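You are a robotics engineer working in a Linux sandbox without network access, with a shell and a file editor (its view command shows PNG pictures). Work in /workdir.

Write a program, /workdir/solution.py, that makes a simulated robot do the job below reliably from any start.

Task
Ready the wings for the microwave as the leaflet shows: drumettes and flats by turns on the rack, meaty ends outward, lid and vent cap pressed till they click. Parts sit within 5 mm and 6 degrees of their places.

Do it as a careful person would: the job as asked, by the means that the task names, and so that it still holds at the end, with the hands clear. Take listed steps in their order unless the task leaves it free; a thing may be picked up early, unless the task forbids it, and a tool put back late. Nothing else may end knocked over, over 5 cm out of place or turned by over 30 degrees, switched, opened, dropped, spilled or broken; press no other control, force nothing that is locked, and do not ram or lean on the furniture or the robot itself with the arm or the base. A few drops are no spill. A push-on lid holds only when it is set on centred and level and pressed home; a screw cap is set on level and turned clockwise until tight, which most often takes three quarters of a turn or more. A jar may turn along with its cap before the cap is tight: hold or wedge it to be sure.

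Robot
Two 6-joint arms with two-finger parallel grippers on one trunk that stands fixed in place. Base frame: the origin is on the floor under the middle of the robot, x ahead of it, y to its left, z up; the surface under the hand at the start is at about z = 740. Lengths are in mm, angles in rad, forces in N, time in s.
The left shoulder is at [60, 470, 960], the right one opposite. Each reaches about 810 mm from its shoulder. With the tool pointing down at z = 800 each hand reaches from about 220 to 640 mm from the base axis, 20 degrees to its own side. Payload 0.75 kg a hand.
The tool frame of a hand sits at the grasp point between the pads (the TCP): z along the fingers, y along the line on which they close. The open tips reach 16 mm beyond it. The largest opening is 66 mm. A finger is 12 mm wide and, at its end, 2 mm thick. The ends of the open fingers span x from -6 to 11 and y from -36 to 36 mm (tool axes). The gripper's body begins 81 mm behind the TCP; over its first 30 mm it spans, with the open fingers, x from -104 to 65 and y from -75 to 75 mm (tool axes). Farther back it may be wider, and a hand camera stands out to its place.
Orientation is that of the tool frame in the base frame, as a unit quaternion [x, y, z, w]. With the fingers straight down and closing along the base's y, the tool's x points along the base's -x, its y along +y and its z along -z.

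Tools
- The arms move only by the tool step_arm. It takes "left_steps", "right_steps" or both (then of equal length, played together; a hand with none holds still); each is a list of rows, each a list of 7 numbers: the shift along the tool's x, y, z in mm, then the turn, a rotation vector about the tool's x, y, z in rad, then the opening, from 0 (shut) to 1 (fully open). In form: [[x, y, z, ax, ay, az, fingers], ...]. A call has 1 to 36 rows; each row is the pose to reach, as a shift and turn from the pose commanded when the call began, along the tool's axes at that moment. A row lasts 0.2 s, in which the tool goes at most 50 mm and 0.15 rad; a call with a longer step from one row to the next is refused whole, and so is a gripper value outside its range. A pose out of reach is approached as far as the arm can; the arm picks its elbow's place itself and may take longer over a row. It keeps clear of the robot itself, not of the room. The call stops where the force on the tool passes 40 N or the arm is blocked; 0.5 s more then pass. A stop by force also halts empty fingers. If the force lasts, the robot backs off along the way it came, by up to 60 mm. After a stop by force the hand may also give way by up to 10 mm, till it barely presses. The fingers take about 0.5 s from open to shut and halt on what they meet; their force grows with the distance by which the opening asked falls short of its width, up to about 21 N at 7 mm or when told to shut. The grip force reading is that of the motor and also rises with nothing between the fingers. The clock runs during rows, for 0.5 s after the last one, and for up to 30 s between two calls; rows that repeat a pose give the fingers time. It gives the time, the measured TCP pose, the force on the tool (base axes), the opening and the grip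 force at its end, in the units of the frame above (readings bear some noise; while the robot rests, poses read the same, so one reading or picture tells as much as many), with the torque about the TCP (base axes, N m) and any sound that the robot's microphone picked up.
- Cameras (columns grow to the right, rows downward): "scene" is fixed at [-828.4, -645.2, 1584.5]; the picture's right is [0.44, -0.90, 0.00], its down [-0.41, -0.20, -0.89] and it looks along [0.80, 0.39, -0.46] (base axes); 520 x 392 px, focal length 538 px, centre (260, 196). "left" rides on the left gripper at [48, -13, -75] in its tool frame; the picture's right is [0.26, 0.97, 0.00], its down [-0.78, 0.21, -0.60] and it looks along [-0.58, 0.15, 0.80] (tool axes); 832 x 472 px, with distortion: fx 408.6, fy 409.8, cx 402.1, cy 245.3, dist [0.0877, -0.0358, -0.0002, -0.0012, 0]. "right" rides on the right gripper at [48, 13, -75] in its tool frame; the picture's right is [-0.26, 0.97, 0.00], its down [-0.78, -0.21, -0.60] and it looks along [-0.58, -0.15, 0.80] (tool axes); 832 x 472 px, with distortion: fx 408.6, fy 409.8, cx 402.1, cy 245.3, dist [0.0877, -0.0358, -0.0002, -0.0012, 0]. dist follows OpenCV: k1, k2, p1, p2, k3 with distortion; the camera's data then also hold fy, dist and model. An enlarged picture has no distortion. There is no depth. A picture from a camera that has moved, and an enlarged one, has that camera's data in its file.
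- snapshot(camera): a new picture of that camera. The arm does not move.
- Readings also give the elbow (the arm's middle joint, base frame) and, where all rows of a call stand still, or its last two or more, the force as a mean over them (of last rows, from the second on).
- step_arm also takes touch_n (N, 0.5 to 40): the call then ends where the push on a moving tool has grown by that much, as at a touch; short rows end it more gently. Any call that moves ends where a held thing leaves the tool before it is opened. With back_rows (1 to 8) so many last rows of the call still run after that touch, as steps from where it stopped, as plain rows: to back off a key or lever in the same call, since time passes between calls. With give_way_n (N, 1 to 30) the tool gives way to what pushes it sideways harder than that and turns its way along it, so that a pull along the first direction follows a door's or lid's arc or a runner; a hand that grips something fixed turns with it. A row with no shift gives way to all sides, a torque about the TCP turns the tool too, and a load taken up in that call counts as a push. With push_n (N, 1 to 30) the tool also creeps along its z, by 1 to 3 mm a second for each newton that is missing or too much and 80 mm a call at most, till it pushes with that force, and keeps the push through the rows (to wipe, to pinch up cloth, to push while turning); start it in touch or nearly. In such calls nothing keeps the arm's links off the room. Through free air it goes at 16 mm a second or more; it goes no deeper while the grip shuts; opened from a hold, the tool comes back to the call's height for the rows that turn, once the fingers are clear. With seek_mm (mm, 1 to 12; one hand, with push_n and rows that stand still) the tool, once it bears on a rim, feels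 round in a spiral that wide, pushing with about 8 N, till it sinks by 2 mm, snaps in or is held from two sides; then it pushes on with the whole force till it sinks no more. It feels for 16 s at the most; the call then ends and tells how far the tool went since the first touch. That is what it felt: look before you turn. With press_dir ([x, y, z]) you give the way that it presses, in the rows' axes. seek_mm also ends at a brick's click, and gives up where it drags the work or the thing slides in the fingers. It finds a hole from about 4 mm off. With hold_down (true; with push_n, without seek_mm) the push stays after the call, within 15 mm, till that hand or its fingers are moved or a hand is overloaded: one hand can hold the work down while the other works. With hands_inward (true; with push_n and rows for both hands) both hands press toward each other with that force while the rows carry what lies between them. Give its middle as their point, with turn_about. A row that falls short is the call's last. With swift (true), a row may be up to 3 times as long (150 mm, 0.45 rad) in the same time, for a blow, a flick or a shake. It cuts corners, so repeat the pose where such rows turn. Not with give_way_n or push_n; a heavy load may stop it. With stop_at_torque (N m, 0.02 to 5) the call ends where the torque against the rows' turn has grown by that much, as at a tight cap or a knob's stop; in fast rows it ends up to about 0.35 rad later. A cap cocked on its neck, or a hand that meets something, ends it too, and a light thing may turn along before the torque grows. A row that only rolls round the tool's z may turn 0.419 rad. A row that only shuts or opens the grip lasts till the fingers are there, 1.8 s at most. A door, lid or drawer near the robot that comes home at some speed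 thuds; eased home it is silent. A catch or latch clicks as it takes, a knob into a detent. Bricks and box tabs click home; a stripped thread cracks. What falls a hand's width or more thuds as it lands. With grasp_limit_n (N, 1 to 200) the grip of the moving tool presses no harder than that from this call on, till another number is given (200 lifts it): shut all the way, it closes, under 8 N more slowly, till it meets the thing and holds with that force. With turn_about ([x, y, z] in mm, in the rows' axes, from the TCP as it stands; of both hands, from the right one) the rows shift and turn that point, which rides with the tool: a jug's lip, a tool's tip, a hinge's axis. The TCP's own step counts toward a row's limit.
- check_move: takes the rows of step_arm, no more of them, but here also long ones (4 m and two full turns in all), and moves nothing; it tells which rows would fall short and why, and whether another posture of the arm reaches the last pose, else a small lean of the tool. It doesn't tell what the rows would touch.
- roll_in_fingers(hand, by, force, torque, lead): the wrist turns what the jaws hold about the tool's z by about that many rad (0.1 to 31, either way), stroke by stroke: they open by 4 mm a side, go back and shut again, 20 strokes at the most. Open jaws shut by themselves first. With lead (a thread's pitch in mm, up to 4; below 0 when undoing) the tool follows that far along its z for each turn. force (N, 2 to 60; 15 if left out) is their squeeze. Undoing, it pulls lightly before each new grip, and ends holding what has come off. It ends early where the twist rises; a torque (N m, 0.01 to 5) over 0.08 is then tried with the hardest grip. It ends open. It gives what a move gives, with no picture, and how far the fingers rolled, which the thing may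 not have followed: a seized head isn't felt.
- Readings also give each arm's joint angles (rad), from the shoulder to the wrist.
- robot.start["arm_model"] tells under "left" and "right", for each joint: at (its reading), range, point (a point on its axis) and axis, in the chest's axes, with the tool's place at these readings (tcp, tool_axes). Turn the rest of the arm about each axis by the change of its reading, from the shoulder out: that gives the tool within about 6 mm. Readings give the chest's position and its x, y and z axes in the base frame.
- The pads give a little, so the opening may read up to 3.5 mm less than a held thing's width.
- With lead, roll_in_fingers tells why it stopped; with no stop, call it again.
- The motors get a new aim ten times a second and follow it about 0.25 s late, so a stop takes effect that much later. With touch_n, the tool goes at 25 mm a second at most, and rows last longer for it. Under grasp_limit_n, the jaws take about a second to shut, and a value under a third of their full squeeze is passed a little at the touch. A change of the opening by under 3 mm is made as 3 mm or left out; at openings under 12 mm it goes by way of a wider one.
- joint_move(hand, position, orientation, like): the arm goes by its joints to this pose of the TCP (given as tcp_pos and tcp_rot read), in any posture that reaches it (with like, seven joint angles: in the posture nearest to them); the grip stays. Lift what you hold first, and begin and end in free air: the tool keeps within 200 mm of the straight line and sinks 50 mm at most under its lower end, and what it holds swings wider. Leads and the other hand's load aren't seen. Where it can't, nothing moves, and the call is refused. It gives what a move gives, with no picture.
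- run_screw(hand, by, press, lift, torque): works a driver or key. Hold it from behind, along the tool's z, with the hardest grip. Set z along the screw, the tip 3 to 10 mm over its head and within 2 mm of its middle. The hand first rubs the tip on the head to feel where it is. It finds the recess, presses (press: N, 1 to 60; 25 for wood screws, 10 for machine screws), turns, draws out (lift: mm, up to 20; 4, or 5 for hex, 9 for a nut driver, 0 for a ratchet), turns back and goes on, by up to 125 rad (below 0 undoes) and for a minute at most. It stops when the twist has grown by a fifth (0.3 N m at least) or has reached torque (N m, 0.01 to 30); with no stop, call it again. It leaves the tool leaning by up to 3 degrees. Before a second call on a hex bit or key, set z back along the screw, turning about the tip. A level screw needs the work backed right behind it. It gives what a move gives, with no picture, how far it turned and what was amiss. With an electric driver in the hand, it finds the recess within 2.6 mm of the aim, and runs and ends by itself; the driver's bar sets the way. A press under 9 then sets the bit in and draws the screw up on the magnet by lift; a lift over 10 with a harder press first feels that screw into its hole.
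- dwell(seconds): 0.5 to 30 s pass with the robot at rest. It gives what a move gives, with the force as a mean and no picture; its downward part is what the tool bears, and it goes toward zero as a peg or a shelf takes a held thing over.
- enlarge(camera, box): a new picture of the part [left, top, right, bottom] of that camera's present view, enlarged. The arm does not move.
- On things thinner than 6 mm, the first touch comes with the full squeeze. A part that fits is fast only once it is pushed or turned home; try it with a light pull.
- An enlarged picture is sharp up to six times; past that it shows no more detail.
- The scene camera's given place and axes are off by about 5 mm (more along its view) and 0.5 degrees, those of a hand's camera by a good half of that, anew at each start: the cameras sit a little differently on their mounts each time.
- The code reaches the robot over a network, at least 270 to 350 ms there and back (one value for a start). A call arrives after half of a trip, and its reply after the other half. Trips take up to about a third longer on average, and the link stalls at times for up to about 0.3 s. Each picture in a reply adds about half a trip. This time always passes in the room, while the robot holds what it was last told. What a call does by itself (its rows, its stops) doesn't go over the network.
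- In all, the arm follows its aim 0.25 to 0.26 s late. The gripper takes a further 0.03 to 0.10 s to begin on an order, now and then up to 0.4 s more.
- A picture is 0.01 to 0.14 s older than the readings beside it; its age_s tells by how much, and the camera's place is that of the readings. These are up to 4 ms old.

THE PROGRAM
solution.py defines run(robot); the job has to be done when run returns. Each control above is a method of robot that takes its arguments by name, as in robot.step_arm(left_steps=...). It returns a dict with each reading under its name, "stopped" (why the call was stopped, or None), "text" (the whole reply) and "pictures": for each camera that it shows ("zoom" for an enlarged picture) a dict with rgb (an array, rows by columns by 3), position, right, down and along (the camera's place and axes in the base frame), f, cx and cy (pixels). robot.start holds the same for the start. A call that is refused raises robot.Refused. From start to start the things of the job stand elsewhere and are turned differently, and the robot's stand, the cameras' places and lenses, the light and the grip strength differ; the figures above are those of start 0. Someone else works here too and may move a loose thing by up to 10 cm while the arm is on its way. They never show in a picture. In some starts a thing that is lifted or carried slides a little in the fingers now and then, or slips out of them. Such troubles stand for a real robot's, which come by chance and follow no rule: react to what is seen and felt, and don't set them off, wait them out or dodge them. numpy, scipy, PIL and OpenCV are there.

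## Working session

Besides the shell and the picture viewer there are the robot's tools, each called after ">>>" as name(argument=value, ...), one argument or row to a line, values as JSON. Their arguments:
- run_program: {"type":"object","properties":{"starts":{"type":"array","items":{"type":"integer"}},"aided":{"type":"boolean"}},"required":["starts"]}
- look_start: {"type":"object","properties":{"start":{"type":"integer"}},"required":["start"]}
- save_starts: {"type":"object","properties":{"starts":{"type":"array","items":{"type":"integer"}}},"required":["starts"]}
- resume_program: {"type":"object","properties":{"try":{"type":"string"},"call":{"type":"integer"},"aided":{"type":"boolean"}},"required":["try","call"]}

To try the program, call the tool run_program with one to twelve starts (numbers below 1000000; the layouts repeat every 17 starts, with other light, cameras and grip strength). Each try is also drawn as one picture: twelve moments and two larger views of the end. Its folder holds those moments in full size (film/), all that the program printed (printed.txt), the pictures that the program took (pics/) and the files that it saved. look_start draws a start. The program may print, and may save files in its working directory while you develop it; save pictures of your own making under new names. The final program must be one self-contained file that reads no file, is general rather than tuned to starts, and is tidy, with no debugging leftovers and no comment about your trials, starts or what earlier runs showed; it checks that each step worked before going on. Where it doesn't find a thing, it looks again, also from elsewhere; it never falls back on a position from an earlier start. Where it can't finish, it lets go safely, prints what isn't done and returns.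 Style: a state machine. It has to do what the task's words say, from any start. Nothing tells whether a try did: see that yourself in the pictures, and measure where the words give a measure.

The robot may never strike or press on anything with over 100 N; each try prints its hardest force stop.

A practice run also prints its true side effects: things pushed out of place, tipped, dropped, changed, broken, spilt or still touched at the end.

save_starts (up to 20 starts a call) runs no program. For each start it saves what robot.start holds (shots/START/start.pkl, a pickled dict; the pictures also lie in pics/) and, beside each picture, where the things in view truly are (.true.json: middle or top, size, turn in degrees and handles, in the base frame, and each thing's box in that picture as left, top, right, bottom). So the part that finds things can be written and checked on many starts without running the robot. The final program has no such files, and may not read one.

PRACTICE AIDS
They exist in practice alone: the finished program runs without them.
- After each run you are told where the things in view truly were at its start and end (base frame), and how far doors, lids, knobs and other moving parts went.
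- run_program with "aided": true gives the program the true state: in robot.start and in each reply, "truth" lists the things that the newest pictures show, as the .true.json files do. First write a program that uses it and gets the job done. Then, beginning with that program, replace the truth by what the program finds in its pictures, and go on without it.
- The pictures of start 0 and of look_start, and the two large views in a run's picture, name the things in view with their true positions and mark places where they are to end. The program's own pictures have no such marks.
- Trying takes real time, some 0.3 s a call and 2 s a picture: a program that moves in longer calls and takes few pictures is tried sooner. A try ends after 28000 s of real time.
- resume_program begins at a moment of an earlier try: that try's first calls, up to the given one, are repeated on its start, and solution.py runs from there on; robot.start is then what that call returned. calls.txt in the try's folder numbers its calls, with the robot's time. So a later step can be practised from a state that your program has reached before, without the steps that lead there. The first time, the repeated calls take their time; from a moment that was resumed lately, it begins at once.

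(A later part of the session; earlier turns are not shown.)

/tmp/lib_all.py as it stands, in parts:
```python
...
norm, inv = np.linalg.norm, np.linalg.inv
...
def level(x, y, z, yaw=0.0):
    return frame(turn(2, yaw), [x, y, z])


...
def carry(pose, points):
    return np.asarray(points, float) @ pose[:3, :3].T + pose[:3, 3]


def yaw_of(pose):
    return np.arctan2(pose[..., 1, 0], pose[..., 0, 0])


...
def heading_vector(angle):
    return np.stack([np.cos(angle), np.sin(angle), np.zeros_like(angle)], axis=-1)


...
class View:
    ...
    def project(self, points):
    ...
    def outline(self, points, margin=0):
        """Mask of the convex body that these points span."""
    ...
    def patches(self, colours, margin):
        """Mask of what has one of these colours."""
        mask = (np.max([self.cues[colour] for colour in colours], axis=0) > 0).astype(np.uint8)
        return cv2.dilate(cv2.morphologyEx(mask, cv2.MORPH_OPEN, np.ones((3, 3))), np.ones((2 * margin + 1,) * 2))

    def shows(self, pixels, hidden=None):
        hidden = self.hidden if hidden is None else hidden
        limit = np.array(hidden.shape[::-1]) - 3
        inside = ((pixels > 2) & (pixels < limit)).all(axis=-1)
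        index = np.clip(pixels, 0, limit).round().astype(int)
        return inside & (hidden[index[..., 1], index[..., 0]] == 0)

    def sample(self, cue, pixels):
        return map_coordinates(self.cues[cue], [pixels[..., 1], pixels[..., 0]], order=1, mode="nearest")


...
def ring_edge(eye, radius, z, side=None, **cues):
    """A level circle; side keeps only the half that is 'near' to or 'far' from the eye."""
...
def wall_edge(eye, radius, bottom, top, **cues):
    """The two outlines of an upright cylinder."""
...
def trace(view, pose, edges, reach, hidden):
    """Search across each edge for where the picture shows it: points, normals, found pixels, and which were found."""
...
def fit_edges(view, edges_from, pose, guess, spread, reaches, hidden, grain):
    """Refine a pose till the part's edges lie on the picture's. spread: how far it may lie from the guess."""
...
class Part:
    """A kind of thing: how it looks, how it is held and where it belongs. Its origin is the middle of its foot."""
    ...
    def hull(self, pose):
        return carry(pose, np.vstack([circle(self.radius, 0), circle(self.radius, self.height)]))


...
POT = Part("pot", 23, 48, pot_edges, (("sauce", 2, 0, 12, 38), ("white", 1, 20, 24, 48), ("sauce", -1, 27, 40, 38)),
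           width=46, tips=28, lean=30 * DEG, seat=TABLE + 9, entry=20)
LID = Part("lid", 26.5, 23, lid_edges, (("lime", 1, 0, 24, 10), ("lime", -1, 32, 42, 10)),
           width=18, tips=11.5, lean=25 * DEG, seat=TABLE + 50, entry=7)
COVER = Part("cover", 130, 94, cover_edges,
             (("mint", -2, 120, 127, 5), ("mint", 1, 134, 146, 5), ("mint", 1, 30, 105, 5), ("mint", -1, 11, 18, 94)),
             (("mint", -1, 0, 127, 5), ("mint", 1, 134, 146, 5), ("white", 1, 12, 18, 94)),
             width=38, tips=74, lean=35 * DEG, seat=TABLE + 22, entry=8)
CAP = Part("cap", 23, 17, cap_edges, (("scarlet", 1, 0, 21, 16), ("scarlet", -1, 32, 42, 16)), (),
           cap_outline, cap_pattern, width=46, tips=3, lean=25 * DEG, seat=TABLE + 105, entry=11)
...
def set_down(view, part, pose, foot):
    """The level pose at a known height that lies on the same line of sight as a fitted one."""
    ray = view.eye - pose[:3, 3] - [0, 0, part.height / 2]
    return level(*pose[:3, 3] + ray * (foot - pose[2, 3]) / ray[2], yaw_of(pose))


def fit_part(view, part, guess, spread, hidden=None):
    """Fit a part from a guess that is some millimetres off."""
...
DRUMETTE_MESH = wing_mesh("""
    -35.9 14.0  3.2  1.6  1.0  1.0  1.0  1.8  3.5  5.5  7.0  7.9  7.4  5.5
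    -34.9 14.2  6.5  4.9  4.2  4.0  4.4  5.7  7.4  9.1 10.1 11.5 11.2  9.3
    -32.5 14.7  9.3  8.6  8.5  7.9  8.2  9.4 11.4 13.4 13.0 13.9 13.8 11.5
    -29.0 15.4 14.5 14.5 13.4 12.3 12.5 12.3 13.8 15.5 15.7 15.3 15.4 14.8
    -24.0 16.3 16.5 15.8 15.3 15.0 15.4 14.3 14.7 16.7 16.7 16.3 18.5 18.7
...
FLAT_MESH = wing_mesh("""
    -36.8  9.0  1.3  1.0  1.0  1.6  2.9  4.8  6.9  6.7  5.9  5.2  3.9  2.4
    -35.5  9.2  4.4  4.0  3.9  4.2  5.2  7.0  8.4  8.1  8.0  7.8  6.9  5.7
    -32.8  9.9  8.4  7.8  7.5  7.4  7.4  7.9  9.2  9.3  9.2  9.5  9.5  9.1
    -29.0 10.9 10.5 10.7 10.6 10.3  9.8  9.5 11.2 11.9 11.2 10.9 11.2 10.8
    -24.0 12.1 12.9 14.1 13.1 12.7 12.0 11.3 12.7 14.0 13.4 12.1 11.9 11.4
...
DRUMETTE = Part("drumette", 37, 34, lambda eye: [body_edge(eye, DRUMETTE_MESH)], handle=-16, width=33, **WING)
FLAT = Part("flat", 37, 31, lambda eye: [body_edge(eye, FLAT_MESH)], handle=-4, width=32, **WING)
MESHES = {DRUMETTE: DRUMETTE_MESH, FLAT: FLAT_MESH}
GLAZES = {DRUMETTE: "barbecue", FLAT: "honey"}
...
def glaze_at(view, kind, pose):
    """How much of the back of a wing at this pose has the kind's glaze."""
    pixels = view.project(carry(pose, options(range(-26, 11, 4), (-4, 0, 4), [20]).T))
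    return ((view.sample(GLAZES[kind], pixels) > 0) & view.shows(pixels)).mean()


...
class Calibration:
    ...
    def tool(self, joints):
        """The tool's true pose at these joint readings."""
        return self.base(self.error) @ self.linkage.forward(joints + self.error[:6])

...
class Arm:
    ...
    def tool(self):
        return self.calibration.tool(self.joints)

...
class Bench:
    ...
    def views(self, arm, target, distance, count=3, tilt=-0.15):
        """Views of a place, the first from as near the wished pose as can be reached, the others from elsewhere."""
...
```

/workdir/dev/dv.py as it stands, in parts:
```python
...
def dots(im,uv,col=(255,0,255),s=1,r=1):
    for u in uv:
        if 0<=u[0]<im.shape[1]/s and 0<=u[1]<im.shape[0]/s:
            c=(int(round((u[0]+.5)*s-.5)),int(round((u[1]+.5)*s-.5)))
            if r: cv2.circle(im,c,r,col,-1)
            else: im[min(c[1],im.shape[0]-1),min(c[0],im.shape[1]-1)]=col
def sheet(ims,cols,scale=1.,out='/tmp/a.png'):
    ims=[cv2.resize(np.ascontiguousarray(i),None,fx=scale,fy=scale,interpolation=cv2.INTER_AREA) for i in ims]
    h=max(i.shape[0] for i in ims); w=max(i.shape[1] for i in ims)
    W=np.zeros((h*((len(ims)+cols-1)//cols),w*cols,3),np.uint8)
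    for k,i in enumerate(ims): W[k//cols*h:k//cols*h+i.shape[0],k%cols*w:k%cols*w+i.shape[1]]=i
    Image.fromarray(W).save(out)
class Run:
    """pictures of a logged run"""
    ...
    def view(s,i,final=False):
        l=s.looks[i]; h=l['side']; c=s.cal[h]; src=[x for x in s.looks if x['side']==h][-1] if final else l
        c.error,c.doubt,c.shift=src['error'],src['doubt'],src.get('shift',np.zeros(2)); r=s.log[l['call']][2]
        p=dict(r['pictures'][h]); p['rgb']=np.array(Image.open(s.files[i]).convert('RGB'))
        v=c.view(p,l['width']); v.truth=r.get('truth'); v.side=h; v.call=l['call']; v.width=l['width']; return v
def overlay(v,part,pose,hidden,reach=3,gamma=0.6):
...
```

View /tmp/a.png

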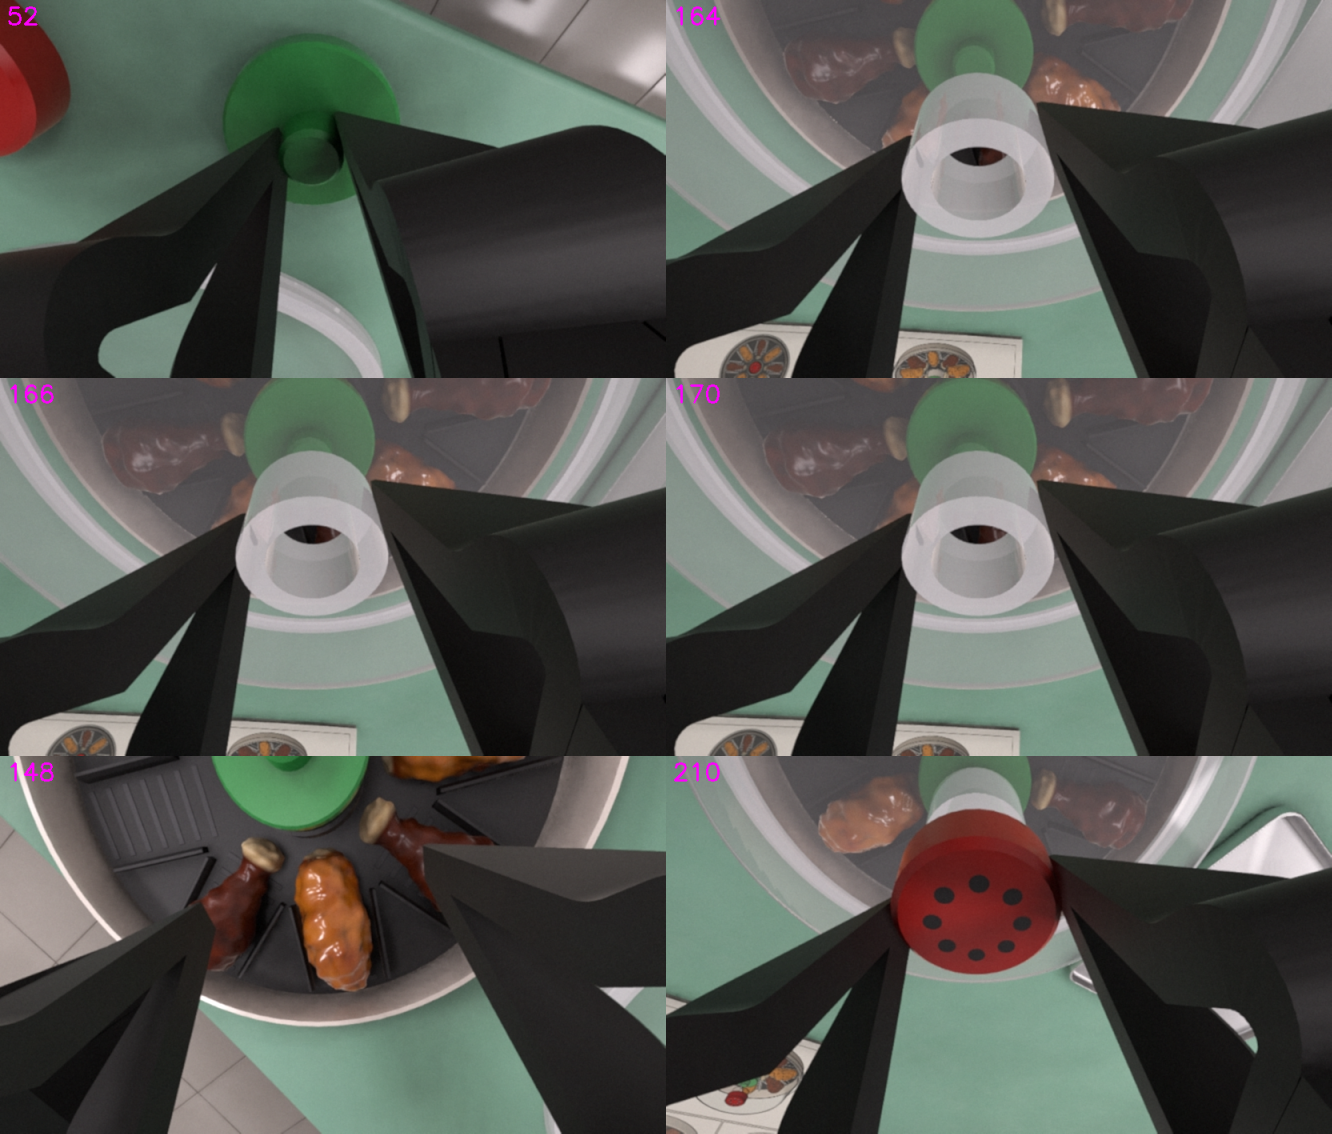

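```bash
cd /workdir; cat > dev/e1.py <<'E'
exec(open('/workdir/dev/dv.py').read())
import re
R=Run('020')
T=open(R.dir+'/trace.txt').read().split('\n')
NM={'barbecue drumette':DRUMETTE,'honey wing flat':FLAT}
looks=sorted({int(l.split()[1][1:]) for l in T if '  wing ' in l}|{148})
off=np.array([4.4,-6.7,0])
items=[]
for i in looks:
    v=R.view(i); tr={t['name']:t for t in v.truth}
    hid=v.hidden.copy()
    for top in (POT,LID): hid|=v.outline(top.hull(level(412,-20,top.seat)),5)
    for t in v.truth:
        if t['name'] in NM:
            z=749 if t['foot_top_z'][0]>746.5 else 744
            pose=level(t['centre'][0]+off[0],t['centre'][1]+off[1],z,np.radians(t['yaw']))
            k=NM[t['name']]
            px=v.project(carry(pose,MESHES[k].reshape(-1,3)))
            if v.shows(px,hid).mean()>0.85: items.append((i,v,hid,k,pose))
print(len(items))
def ev(name):
    out=[]
    for i,v,hid,k,pose in items:
        g=pose@level(1.5,-1,0,0.03)
        a=fit_part(v,k,g,[6,6,1.5,.03,.03,.25],hid); b=fit_part(v,k,g@level(0,0,0,np.pi),[6,6,1.5,.03,.03,.25],hid)
        p=set_down(v,k,a.pose,pose[2,3]); e=inv(pose)@p; ray=pose[:3,3]-v.eye; h=ray[:2]/norm(ray[:2])
        out.append((i,k is FLAT,pose[2,3]>746,*e[:2,3],np.degrees(yaw_of(e)),a.pose[2,3]-pose[2,3],(p-pose)[:2,3]@h,a.share,a.share-b.share,norm(ray),np.degrees(np.arccos(-ray[2]/norm(ray))),glaze_at(v,k,pose)))
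    o=np.array(out,float); print(name)
    for f in (0,1):
        for r in (0,1):
            m=o[(o[:,1]==f)&(o[:,2]==r)]
            print('  flat' if f else '  drum','rack' if r else 'pan ',len(m),'mean',m[:,3:10].mean(0),'sd',m[:,3:10].std(0),'min',m[:,[8,9,12]].min(0))
    return o
if __name__=='__main__':
    o=ev('base'); print(o[o[:,0]==148]); print(o[(o[:,8]<0.55)|(o[:,9]<0.08)|(o[:,12]<0.5)])
    for sc in (1.025,1.05):
        D0,F0=globals().setdefault('D0',DRUMETTE_MESH.copy()),globals().setdefault('F0',FLAT_MESH.copy())
        for M,M0 in ((DRUMETTE_MESH,D0),(FLAT_MESH,F0)):
            c=M0.mean(axis=1,keepdims=True); M[:]=c+(M0-c)*sc
        ev(sc)
E
python3 dev/e1.py
```

```text
69
base
  drum pan  9 mean [-0.27 -0.54 -0.37  0.22 -0.45  0.68  0.4 ] sd [0.44 0.55 0.26 0.81 0.54 0.07 0.08] min [0.56 0.28 0.67]
  drum rack 19 mean [ 0.43  0.05 -0.22  0.49 -0.67  0.62  0.36] sd [0.79 0.64 0.58 0.51 0.32 0.05 0.08] min [0.52 0.19 0.73]
  flat pan  30 mean [-0.07  0.03 -0.4   0.39 -0.49  0.79  0.31] sd [0.66 0.4  0.24 0.45 0.38 0.08 0.08] min [0.59 0.11 0.87]
  flat rack 11 mean [-0.36  0.1   0.1   1.42 -0.14  0.48  0.1 ] sd [0.53 0.62 0.72 0.86 0.35 0.05 0.09] min [ 0.38 -0.02  0.83]
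[[148.     1.     1.     0.19   1.44  -0.54   1.25   0.37   0.38   0.04 176.89  11.72   0.83]]
[[123.     0.     1.     1.13   0.53  -0.21   1.01  -0.66   0.55   0.28 294.18  17.91   0.87]
 [131.     1.     1.     0.21  -0.42   0.92   2.19  -0.47   0.48   0.06 302.31  22.45   0.93]
 [133.     1.     1.     0.1    0.14  -0.97   2.89   0.07   0.52   0.22 167.    22.2    0.87]
 [138.     1.     1.    -1.06  -0.25   1.44   0.87   0.2    0.43   0.02 303.07  22.57   0.93]
 [145.     1.     1.    -1.17  -0.66  -0.11   1.06  -0.13   0.47   0.04 302.71  22.42   0.9 ]
 [147.     1.     1.    -0.79   0.83   1.09  -0.18  -0.88   0.49   0.12 283.73  21.53   0.9 ]
 [148.     1.     1.     0.19   1.44  -0.54   1.25   0.37   0.38   0.04 176.89  11.72   0.83]
 [149.     1.     1.    -1.    -0.62   0.24   1.97  -0.17   0.55   0.09 303.56  22.53   0.87]
 [150.     0.     1.    -0.46  -0.93   0.66   0.17  -0.73   0.52   0.19 300.67  21.67   0.87]
 [158.     1.     1.    -0.34  -0.29   0.04   1.24  -0.12   0.47   0.06 301.4   22.32   0.9 ]
 [159.     1.     1.    -0.35   0.63  -0.23   0.81  -0.52   0.51   0.12 296.84  19.68   0.9 ]
 [160.     1.     1.    -0.06   0.08  -0.28   0.93  -0.09   0.42  -0.02 284.09  21.33   0.87]]
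1.025
  drum pan  9 mean [-0.18 -0.62 -0.4  -0.29 -0.44  0.64  0.36] sd [0.49 0.57 0.54 0.58 0.56 0.06 0.08] min [0.53 0.26 0.67]
  drum rack 19 mean [ 0.37 -0.09 -0.2   0.54 -0.44  0.7   0.41] sd [0.74 0.45 0.45 0.41 0.35 0.06 0.08] min [0.59 0.24 0.73]
  flat pan  30 mean [-0.08  0.08 -0.44 -0.77 -0.5   0.78  0.31] sd [0.69 0.37 0.21 0.41 0.37 0.07 0.1 ] min [0.53 0.08 0.87]
  flat rack 11 mean [-0.29  0.18 -0.03  1.35 -0.05  0.63  0.24] sd [0.43 0.63 0.68 0.95 0.26 0.07 0.12] min [0.48 0.02 0.83]
1.05
  drum pan  9 mean [-0.18 -0.49 -0.53 -0.8  -0.41  0.58  0.32] sd [0.56 0.6  0.67 0.34 0.61 0.07 0.09] min [0.45 0.19 0.67]
  drum rack 19 mean [ 0.42 -0.09 -0.35 -0.12 -0.28  0.67  0.37] sd [0.67 0.38 0.64 0.45 0.37 0.06 0.08] min [0.53 0.23 0.73]
  flat pan  30 mean [-0.08  0.23 -0.22 -1.46 -0.4   0.66  0.21] sd [0.69 0.36 0.51 0.44 0.41 0.06 0.08] min [0.51 0.01 0.87]
  flat rack 11 mean [-0.42  0.32  0.01  0.28 -0.06  0.61  0.2 ] sd [0.41 0.62 0.8  0.74 0.37 0.06 0.11] min [ 0.46 -0.04  0.83]
```

```bash
cd /workdir; cat > dev/e2.py <<'E'
__name__='x'
exec(open('/workdir/dev/e1.py').read())
for v in {id(it[1]):it[1] for it in items}.values():
    r,g,b=np.moveaxis(cv2.GaussianBlur(v.rgb.astype(np.float32),(0,0),0.8),-1,0)
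    v.cues['warmth']=r-b; v.cues['w2']=(r-b)/2; v.cues['w3']=200*(r-b)/(r+g+b+200);  v.cues['w4']=20*np.sqrt(np.maximum(r-b,0)+10)/2
be=body_edge
for cues in ({'warmth':-1},{'w2':-1,'light':0},{'w3':-1},{'w3':-1,'light':0},{'w4':-1}):
    body_edge=lambda eye,mesh: be(eye,mesh)._replace(cues=cues)
    ev(cues)
body_edge=be
ims=[]
for n,(i,v,hid,k,pose) in enumerate(items):
    if i in (148,160,133,88,126,81) and len(ims)<12:
        a=fit_part(v,k,pose,[6,6,1.5,.03,.03,.25],hid); c=v.project(pose[:3,3]+[0,0,15]).astype(int); s=int(45*410/norm(pose[:3,3]-v.eye))
        im=(255*(v.rgb/255.)**0.6).astype(np.uint8); im=cv2.getRectSubPix(im,(2*s,2*s),tuple(map(float,c))); z=320/(2*s); im=cv2.resize(im,(320,320),interpolation=cv2.INTER_CUBIC)
        local,normal,found,good=trace(v,a.pose,k.edges(carry(inv(a.pose),v.eye)),3,hid)
        dots(im,(v.project(carry(a.pose,local))-c+s)*z,(0,255,0)); dots(im,(found[good]-c+s)*z,(255,0,255)); cv2.putText(im,str(i),(4,20),0,.6,(255,255,0),2); ims.append(im)
sheet(ims,4)
E
python3 dev/e2.py
```

```text
69
{'warmth': -1}
  drum pan  9 mean [-0.28 -0.55 -0.32  0.07 -0.31  0.67  0.44] sd [0.41 0.47 0.33 0.77 0.56 0.1  0.08] min [0.51 0.31 0.67]
  drum rack 19 mean [ 0.11 -0.08 -0.61  0.92 -0.6   0.64  0.45] sd [0.71 0.68 0.16 0.26 0.27 0.08 0.1 ] min [0.51 0.29 0.73]
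  flat pan  30 mean [ 0.01  0.02 -0.38  0.24 -0.38  0.75  0.31] sd [0.58 0.35 0.4  0.5  0.39 0.08 0.07] min [0.58 0.15 0.87]
  flat rack 11 mean [ 0.01  0.16 -0.24  1.2  -0.31  0.65  0.26] sd [0.42 0.68 0.77 0.41 0.23 0.05 0.1 ] min [ 0.56 -0.01  0.83]
{'w2': -1, 'light': 0}
  drum pan  9 mean [-0.52 -0.59 -0.33  0.87 -0.47  0.69  0.42] sd [0.31 0.51 0.35 0.75 0.63 0.07 0.09] min [0.59 0.21 0.67]
  drum rack 19 mean [ 0.14 -0.17 -0.26  1.12 -0.43  0.63  0.34] sd [0.59 0.54 0.44 0.35 0.33 0.07 0.07] min [0.51 0.18 0.73]
  flat pan  30 mean [-0.05  0.   -0.39  0.96 -0.39  0.76  0.31] sd [0.55 0.38 0.28 0.51 0.34 0.08 0.08] min [0.59 0.08 0.87]
  flat rack 11 mean [-0.11  0.17 -0.04  1.91 -0.09  0.64  0.24] sd [0.48 0.58 0.79 0.67 0.2  0.07 0.08] min [0.53 0.11 0.83]
{'w3': -1}
  drum pan  9 mean [ 0.01 -0.6  -0.46 -0.68 -0.24  0.6   0.4 ] sd [0.41 0.46 0.49 0.68 0.48 0.09 0.08] min [0.52 0.29 0.67]
  drum rack 19 mean [ 0.52 -0.07 -0.63  1.19 -0.58  0.59  0.45] sd [0.62 0.59 0.4  0.37 0.24 0.05 0.05] min [0.47 0.36 0.73]
  flat pan  30 mean [-0.09  0.05 -0.47 -0.25 -0.5   0.77  0.32] sd [0.69 0.39 0.34 0.5  0.42 0.07 0.09] min [0.5  0.09 0.87]
  flat rack 11 mean [-0.15  0.08 -0.46  1.4  -0.17  0.54  0.19] sd [0.77 0.72 0.52 0.68 0.25 0.06 0.11] min [0.47 0.08 0.83]
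{'w3': -1, 'light': 0}
  drum pan  9 mean [-0.41 -0.6  -0.28  0.71 -0.46  0.69  0.42] sd [0.34 0.5  0.35 0.71 0.56 0.11 0.06] min [0.54 0.31 0.67]
  drum rack 19 mean [ 0.27 -0.06 -0.11  0.98 -0.52  0.64  0.37] sd [0.66 0.52 0.55 0.5  0.3  0.06 0.07] min [0.51 0.22 0.73]
  flat pan  30 mean [-0.08  0.01 -0.32  0.81 -0.48  0.78  0.31] sd [0.63 0.4  0.28 0.46 0.35 0.08 0.08] min [0.65 0.12 0.87]
  flat rack 11 mean [-0.24  0.18 -0.06  1.79 -0.07  0.62  0.21] sd [0.42 0.64 0.68 1.16 0.21 0.07 0.12] min [0.46 0.02 0.83]
{'w4': -1}
  drum pan  9 mean [-0.23 -0.58 -0.37  0.81 -0.15  0.67  0.46] sd [0.49 0.37 0.41 0.56 0.63 0.09 0.08] min [0.53 0.36 0.67]
  drum rack 19 mean [ 0.06 -0.06 -0.36  1.6  -0.8   0.55  0.37] sd [0.66 0.89 0.28 0.31 0.26 0.06 0.06] min [0.44 0.27 0.73]
  flat pan  30 mean [ 0.05 -0.09 -0.6   1.56 -0.22  0.6   0.2 ] sd [0.41 0.37 0.79 0.51 0.4  0.08 0.09] min [0.46 0.   0.87]
  flat rack 11 mean [-0.21  0.24 -0.11  1.9  -0.23  0.55  0.23] sd [0.45 0.69 0.8  0.92 0.31 0.05 0.09] min [0.45 0.12 0.83]
```

View /tmp/a.png

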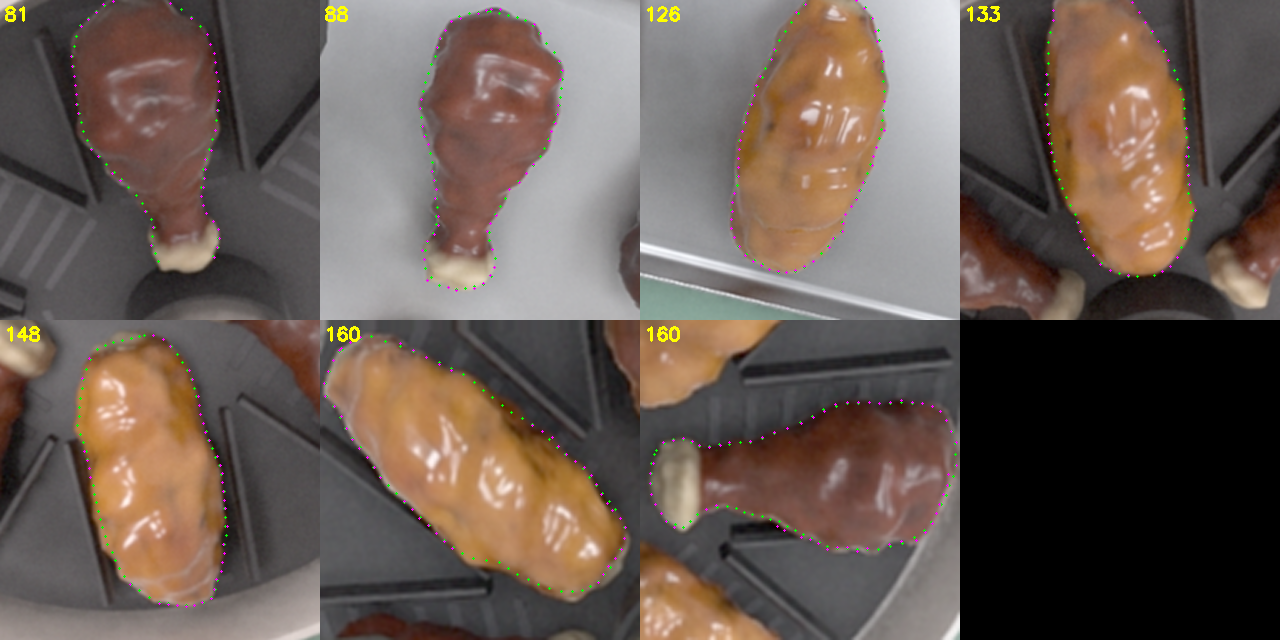

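```bash
cd /workdir; cat > dev/e3.py <<'E'
exec(open('/workdir/dev/dv.py').read())
R=Run('020'); ims=[]
for i,part,z in ((210,COVER,762),(211,COVER,762),(213,COVER,762),(205,LID,790),(206,LID,790),(206,COVER,762)):
    v=R.view(i); hid=v.hidden.copy()
    if i in(210,211): hid|=v.outline(CAP.hull(v.tool@inv(R.view(209).tool)@level(319.8,-390.8,740)),6)
    if part is COVER: hid|=v.patches(GLAZES.values(),6)
    if i==213: hid|=v.outline(CAP.hull(level(412,-20,845)),5)
    g=level(412.3,-20,z); f=fit_part(v,part,g,[6,6,1.5,.008,.008,.05],hid); print(i,f.pose[:3,3],f.share,f.count)
    ims.append(overlay(v,part,g,hid))
sheet(ims,2,0.9)
E
python3 dev/e3.py
```

```text
210 [412.98 -19.26 760.79] 0.4264705882352941 29
211 [412.82 -19.23 760.72] 0.515625 33
213 [412.28 -20.03 761.54] 0.6219512195121951 51
205 [413.36 -19.07 789.72] 0.4722222222222222 17
206 [411.99 -18.13 789.61] 0.5675675675675675 21
206 [413.18 -19.23 761.16] 0.6453488372093024 111
```

View /tmp/a.png

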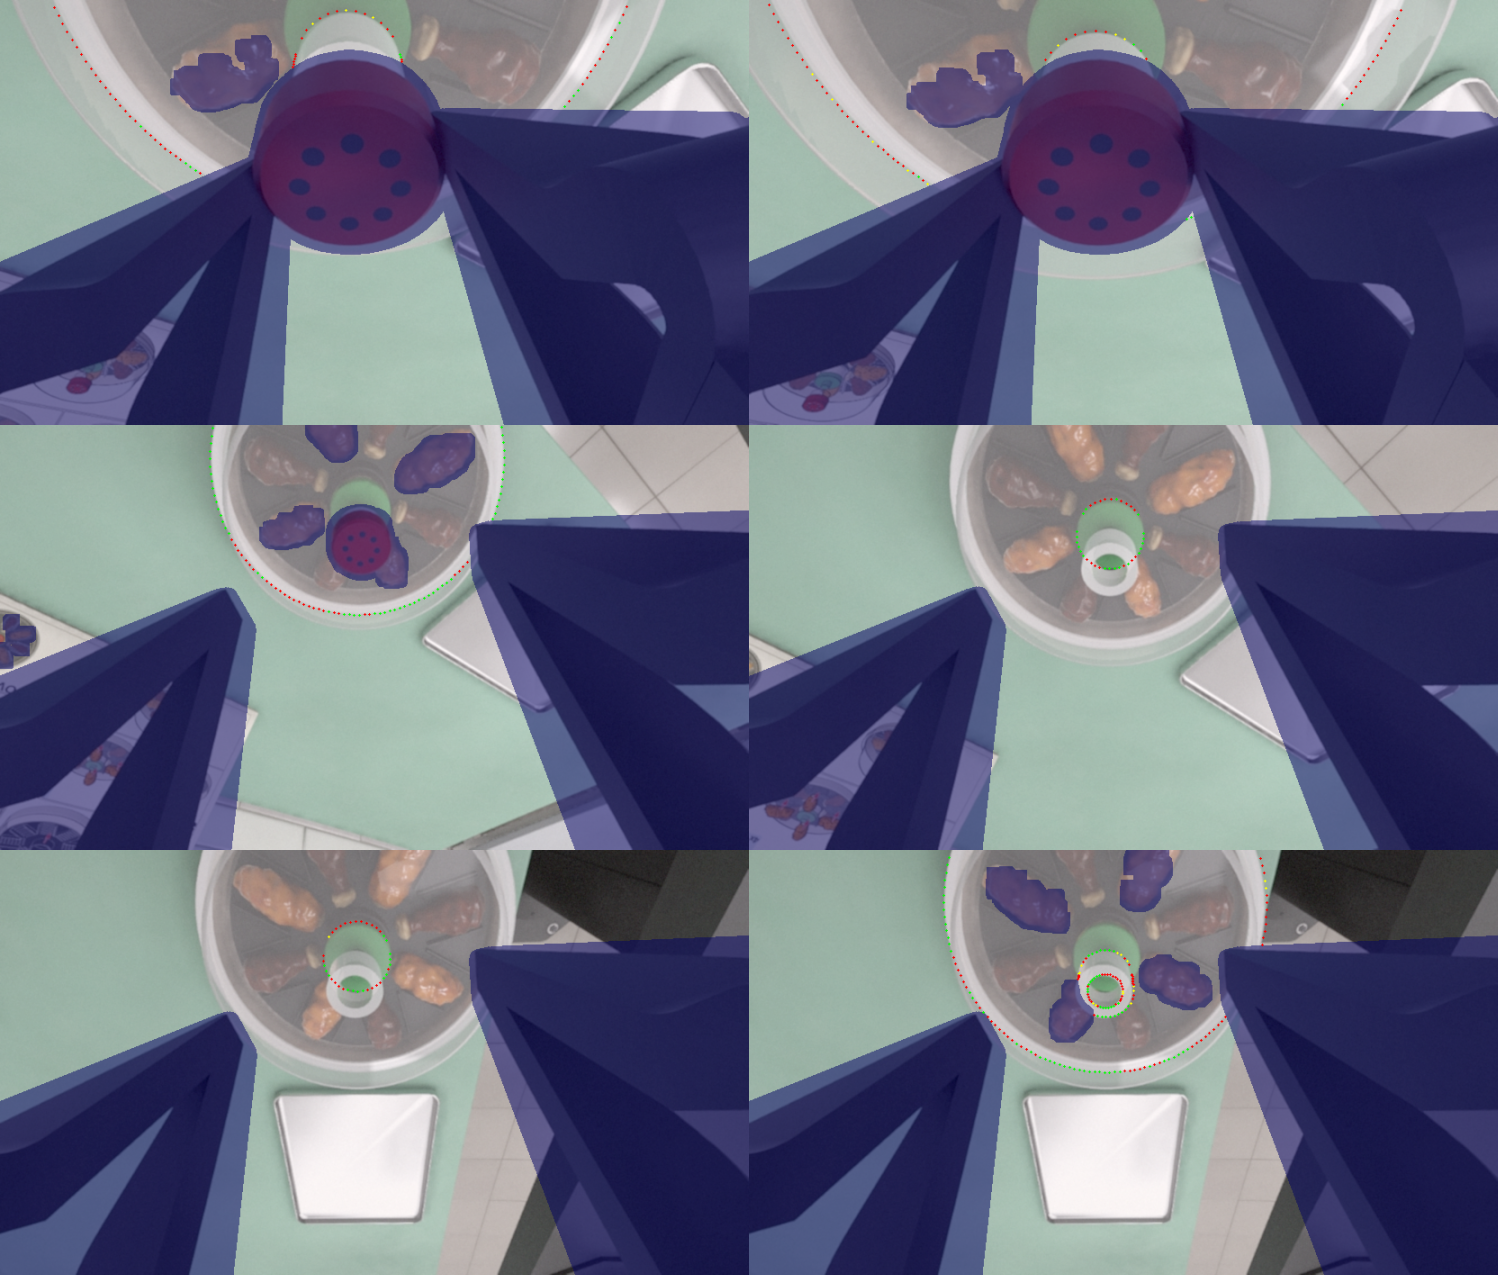

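```bash
cd /workdir; cat > dev/e4.py <<'E'
exec(open('/workdir/dev/dv.py').read())
R=Run('020')
V=[(210,level(412.8,-19.6,762)),(211,level(412.8,-19.6,762)),(213,level(412.4,-19.9,762)),(205,level(413,-19.5,762)),(206,level(413,-19.4,762)),(161,level(507.6,-319.4,740)),(162,level(507.9,-319.6,740)),(163,level(508.4,-319.9,740)),(164,level(412.8,-18.9,793.1)),(165,level(411.2,-20.3,834.7))]
rs=np.arange(105,140,0.25); zs=np.arange(-4,72,0.5); ims=[]
for side in('far','near'):
  for cue in ('green','grey'):
    tot=0
    for i,p in V:
        v=R.view(i); eye=carry(inv(p),v.eye); a=np.arange(200)*np.pi/100; out=heading_vector(a)
        keep=(out@eye-129<0) if side=='far' else (out@eye-129>10)
        if side=='far': keep&=(out@eye<40)
        out=out[keep]
        P=rs[None,:,None,None]*out[None,None]+zs[:,None,None,None]*np.array([0,0,1.])
        px=v.project(P+p[:3,3]); s=v.shows(px); val=v.sample(cue,px)
        d=(val[:,2:]-val[:,:-2])*(s[:,2:]&s[:,:-2]); n=s[:,1:-1].sum(-1)
        tot=tot+np.where(n>8,np.median(np.where(s[:,2:]&s[:,:-2],d,np.nan),axis=-1) if 0 else d.sum(-1)/np.maximum(n,1),0)/ (0.5*410/norm(eye))
    im=np.zeros(tot.shape+(3,),np.uint8); m=abs(tot).max()+1e-9; im[...,0]=np.clip(tot/m*255,0,255); im[...,2]=im[...,1]=np.clip(-tot/m*255,0,255)
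    im=cv2.resize(im[::-1],None,fx=4,fy=4,interpolation=cv2.INTER_NEAREST); cv2.putText(im,side+' '+cue,(5,20),0,.7,(255,255,0),2)
    for r in range(110,140,10): cv2.line(im,(int((r-105.25)*16),0),(int((r-105.25)*16),8),(255,255,255),1)
    for z in range(0,71,10): cv2.line(im,(0,int((71.5-z)*8)),(8,int((71.5-z)*8)),(255,255,255),1)
    ims.append(im)
    for sg in(1,-1):
        k=np.unravel_index(np.argmax(sg*tot),tot.shape); print(side,cue,sg,rs[k[1]+1],zs[k[0]],tot[k].round(1))
sheet(ims,2,1)
E
python3 dev/e4.py; python3 - <<'E'
import json
for t in json.load(open('/workdir/shots/0/pics/000_right.true.json')) if 0 else []: print(t)
E
```

```text
far green 1 107.75 65.0 16.2
far green -1 115.75 11.5 -4.5
far grey 1 118.0 7.5 42.1
far grey -1 129.5 10.5 -31.5
near green 1 105.25 -4.0 0.0
near green -1 105.25 -4.0 0.0
near grey 1 105.25 -4.0 0.0
near grey -1 105.25 -4.0 0.0
```

View /tmp/a.png

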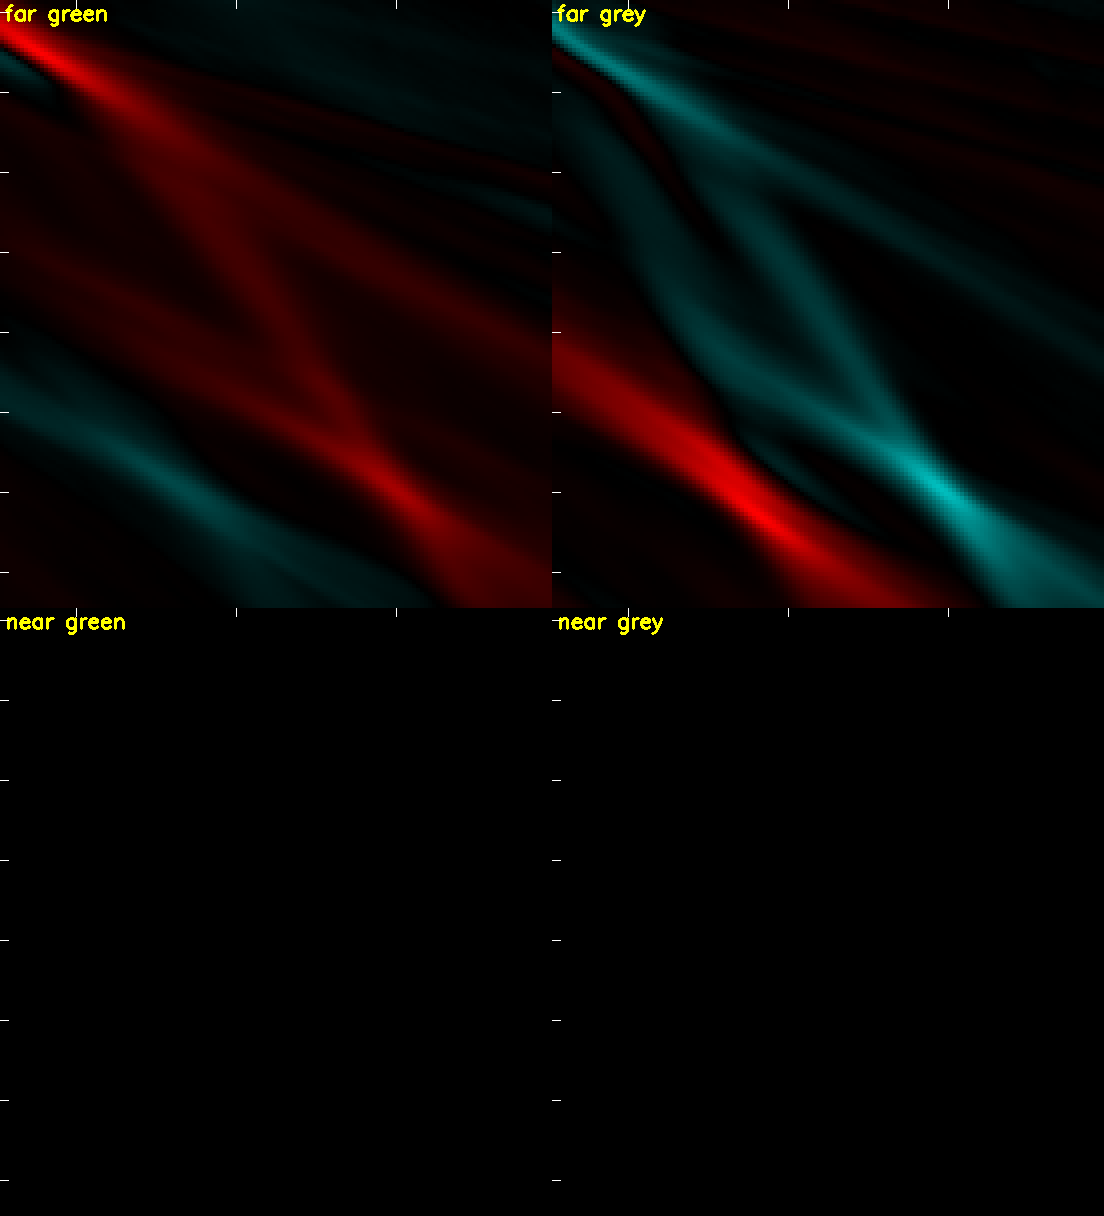

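```bash
cd /workdir; cat > dev/e5.py <<'E'
exec(open('/workdir/dev/dv.py').read())
R=Run('020')
V=[(210,level(412.8,-19.6,762)),(211,level(412.8,-19.6,762)),(213,level(412.4,-19.9,762)),(205,level(413,-19.5,762)),(206,level(413,-19.4,762)),(161,level(507.6,-319.4,740)),(162,level(507.9,-319.6,740)),(163,level(508.4,-319.9,740)),(164,level(412.8,-18.9,793.1)),(165,level(411.2,-20.3,834.7))]
def E(eye): 
    return [ring_edge(eye, 129.8, 0, "near", greenness=1,light=-1), ring_edge(eye, P[0], P[1], "far", greenness=1,light=-1), ring_edge(eye, P[2],P[3], "far", greenness=1,light=-1),
            ring_edge(eye, P[4], 94.4, "far", light=-1), ring_edge(eye, P[5], P[6], "near", light=-1),
            wall_edge(eye, P[4], 70, 94, light=-1), ring_edge(eye, P[7], 94.4, "near",light=1)]
P=np.array([129.5,11,107,66,19.1,19.1,70,12])
C=Part('c',130,94,E); views=[]
for i,p in V:
    v=R.view(i); hid=v.hidden.copy()
    if i in(210,211): hid|=v.outline(CAP.hull(v.tool@inv(R.view(209).tool)@level(319.8,-390.8,740)),6)
    if i==213: hid|=v.outline(CAP.hull(level(412,-20,845)),5)
    views.append([i,v,hid,p,p])
for it in range(4):
    J=[];M=[]
    for w in views:
        i,v,hid,p,p0=w
        f=fit_edges(v,E,p,p0,[3,3,.7,.006,.006,.05],[4,3,3],hid,1.); w[3]=p=f.pose; eye=carry(inv(p),v.eye); line=[]
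        for k,e in enumerate(E(eye)):
            local,normal,found,good=trace(v,p,[e],3,hid); px=v.project(carry(p,local)); miss=((found-px)*normal).sum(1)
            line.append('%d/%d %.1f'%((good&(abs(miss)<1.2)).sum(),len(good),np.median(miss[good]) if good.any() else 0))
            out=local*[1,1,0]; out/=norm(out,axis=1,keepdims=True)+1e-9
            dr=((v.project(carry(p,local+.1*out))-px)*normal).sum(1)*10; dz=((v.project(carry(p,local+[0,0,.1]))-px)*normal).sum(1)*10
            j=np.zeros((len(miss),8)); ri,zi={0:(None,None),1:(0,1),2:(2,3),3:(4,None),4:(5,6),5:(4,None),6:(7,None)}[k]
            if ri is not None: j[:,ri]=dr
            if zi is not None: j[:,zi]=dz
            wt=good/np.sqrt(1+miss**2); J.append(j*wt[:,None]); M.append(miss*wt)
        if it==3: print(i,p[:3,3],'%.2f'%f.share,' | '.join(line))
    J=np.vstack(J);M=np.concatenate(M); P+=np.linalg.solve(J.T@J+np.eye(8),J.T@M); print(P)
sheet([overlay(v,C,p,hid) for i,v,hid,p,_ in views if i in(210,211,205,161,163,164)],2,.9)
E
python3 dev/e5.py
```

```text
[129.36  11.12 107.04  66.03  18.95  19.03  69.62  11.89]
[129.27  11.21 107.02  66.08  18.9   18.96  69.21  11.83]
[129.21  11.27 107.04  66.04  18.87  18.93  69.09  11.81]
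210 [412.76 -19.38 761.55] 0.98 0/0 0.0 | 48/48 0.2 | 62/64 -0.1 | 0/0 0.0 | 13/13 -0.1 | 6/6 -0.1 | 0/0 0.0
211 [412.59 -19.37 761.46] 0.95 0/0 0.0 | 51/51 0.3 | 52/60 -0.2 | 0/0 0.0 | 13/13 -0.1 | 0/0 0.0 | 0/0 0.0
213 [412.21 -19.77 761.99] 0.86 0/0 0.0 | 78/80 -0.2 | 55/74 0.2 | 0/0 0.0 | 0/0 0.0 | 0/0 0.0 | 0/0 0.0
205 [412.78 -19.5  761.9 ] 0.90 0/0 0.0 | 87/89 -0.2 | 55/74 0.2 | 23/23 0.2 | 15/15 0.3 | 20/20 0.2 | 17/17 -0.0
206 [413.04 -19.41 761.97] 0.89 0/0 0.0 | 87/90 -0.2 | 52/73 0.3 | 22/22 0.1 | 15/15 0.2 | 20/20 -0.0 | 16/16 0.0
161 [ 507.57 -319.3   740.04] 0.86 0/0 0.0 | 78/88 -0.0 | 55/77 0.1 | 24/24 0.1 | 10/10 0.2 | 20/20 -0.1 | 12/12 0.1
162 [ 507.76 -319.5   739.72] 0.98 0/0 0.0 | 92/92 0.0 | 74/74 -0.1 | 24/24 0.1 | 14/14 0.1 | 16/20 -0.2 | 16/16 0.1
163 [ 507.64 -319.57  739.73] 0.99 0/0 0.0 | 74/74 0.1 | 35/36 -0.1 | 15/15 0.0 | 15/15 -0.0 | 2/4 -1.1 | 15/15 0.1
164 [413.2  -18.53 793.91] 0.97 0/0 0.0 | 75/75 -0.1 | 33/35 0.5 | 15/15 -0.1 | 15/15 0.1 | 4/4 -0.1 | 12/15 -0.2
165 [411.94 -19.66 836.63] 0.88 0/0 0.0 | 68/75 -0.1 | 25/34 0.4 | 15/15 0.0 | 14/15 0.1 | 4/4 -0.2 | 14/15 -0.1
[129.18  11.31 107.01  66.07  18.87  18.92  68.99  11.82]
```

View /tmp/a.png

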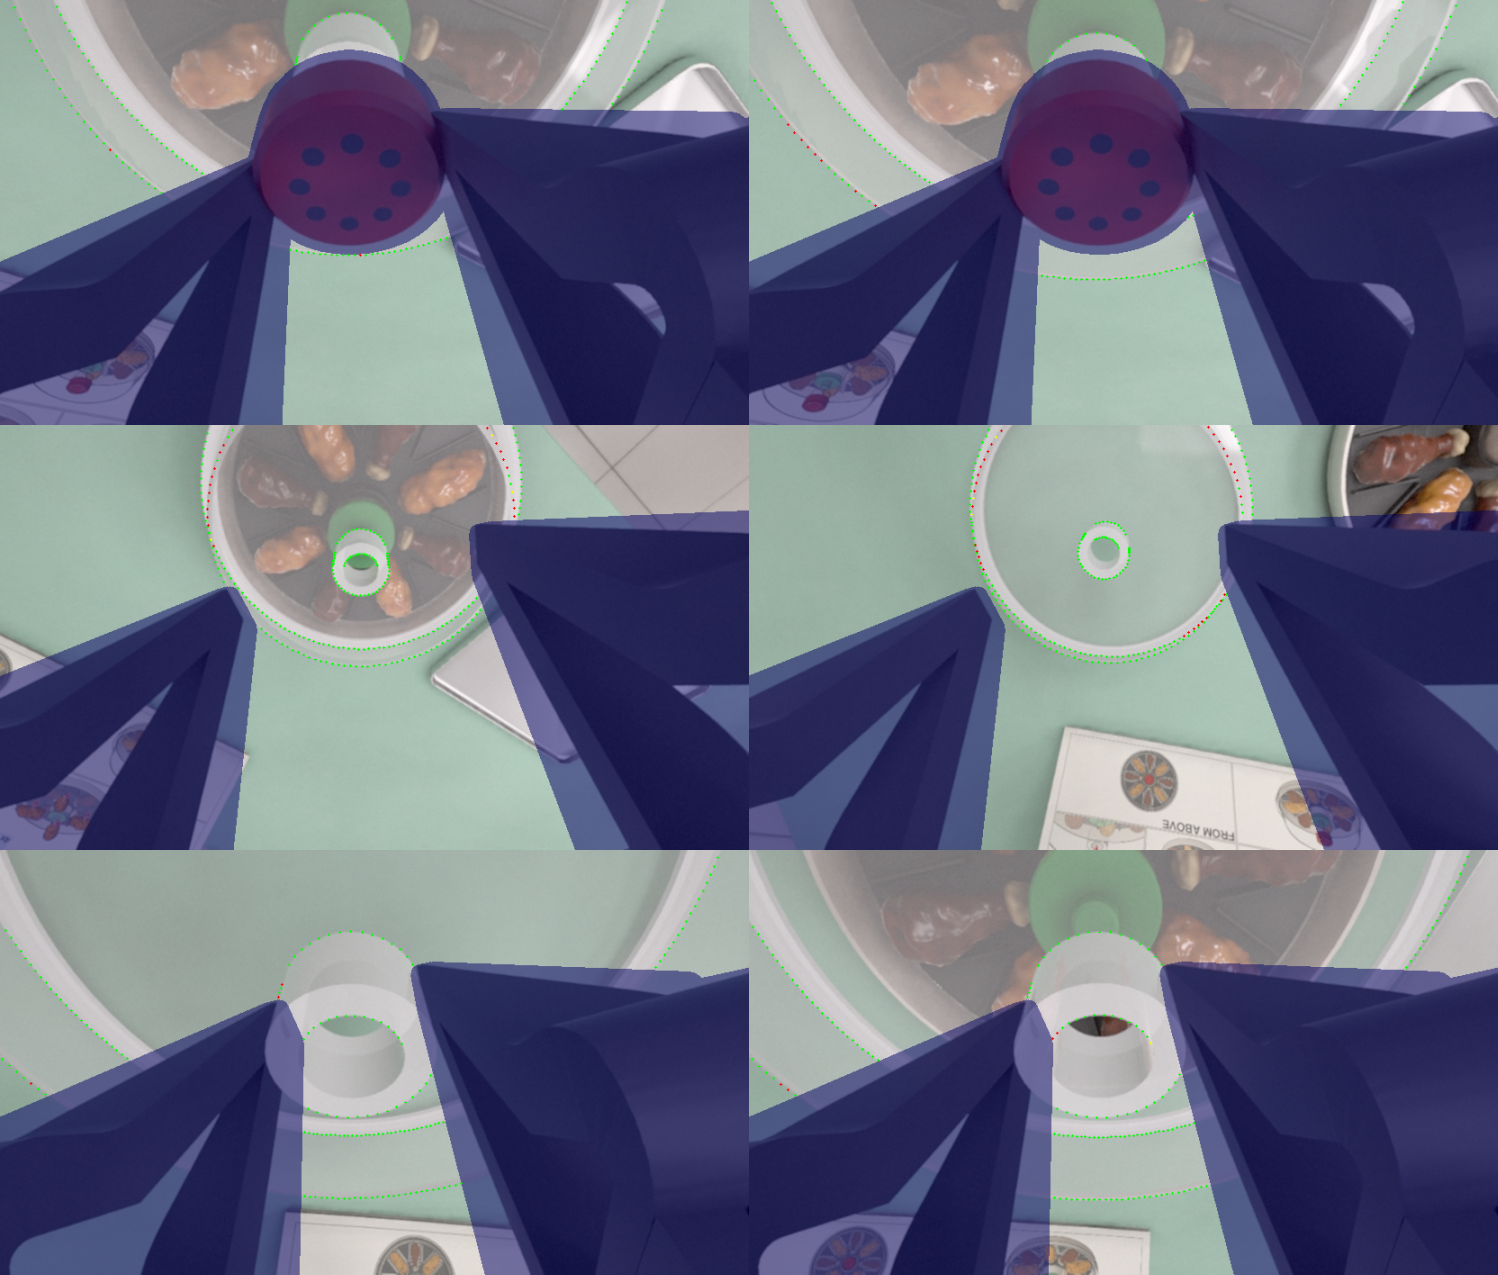

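```bash
cd /workdir; cat > dev/e6.py <<'E'
exec(open('/workdir/dev/dv.py').read())
R=Run('020'); ims=[]
for i,p in ((51,level(308.2,-298.8,740)),(52,level(308.2,-298.8,740)),(54,level(422.3,-40.1,803.2)),(60,level(421.8,-40,790)),(164,level(411.7,-20.4,790)),(205,level(411.7,-20.4,790))):
    v=R.view(i); hid=v.hidden
    a=fit_part(v,LID,p,[3, 3, 0.2, 0.004, 0.004, 0.1],hid); print(i,a.pose[:3,3],a.share,a.count)
    c=v.project(a.pose[:3,3]+[0,0,6]); s=int(40*410/norm(p[:3,3]-v.eye)); z=480/(2*s)
    im=(255*(v.rgb/255.)**0.6).astype(np.uint8); im=cv2.getRectSubPix(im,(2*s,2*s),tuple(map(float,c))); im=cv2.resize(im,(480,480),interpolation=cv2.INTER_CUBIC)
    local,normal,found,good=trace(v,a.pose,LID.edges(carry(inv(a.pose),v.eye)),4,hid)
    dots(im,(v.project(carry(a.pose,local))-c+s-.5)*z,(255,255,0)); dots(im,(found[good]-c+s-.5)*z,(255,0,255)); cv2.putText(im,str(i),(4,20),0,.6,(255,255,0),2); ims.append(im)
sheet(ims,3)
E
python3 dev/e6.py
```

```text
51 [ 308.22 -298.7   739.98] 0.8448275862068966 49
52 [ 310.41 -298.68  740.02] 0.4418604651162791 19
54 [422.05 -39.77 803.22] 0.9111111111111111 41
60 [421.77 -39.9  789.99] 0.918918918918919 34
164 [411.85 -20.43 790.11] 0.5121951219512195 21
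205 [413.26 -19.16 789.99] 0.4166666666666667 15
```

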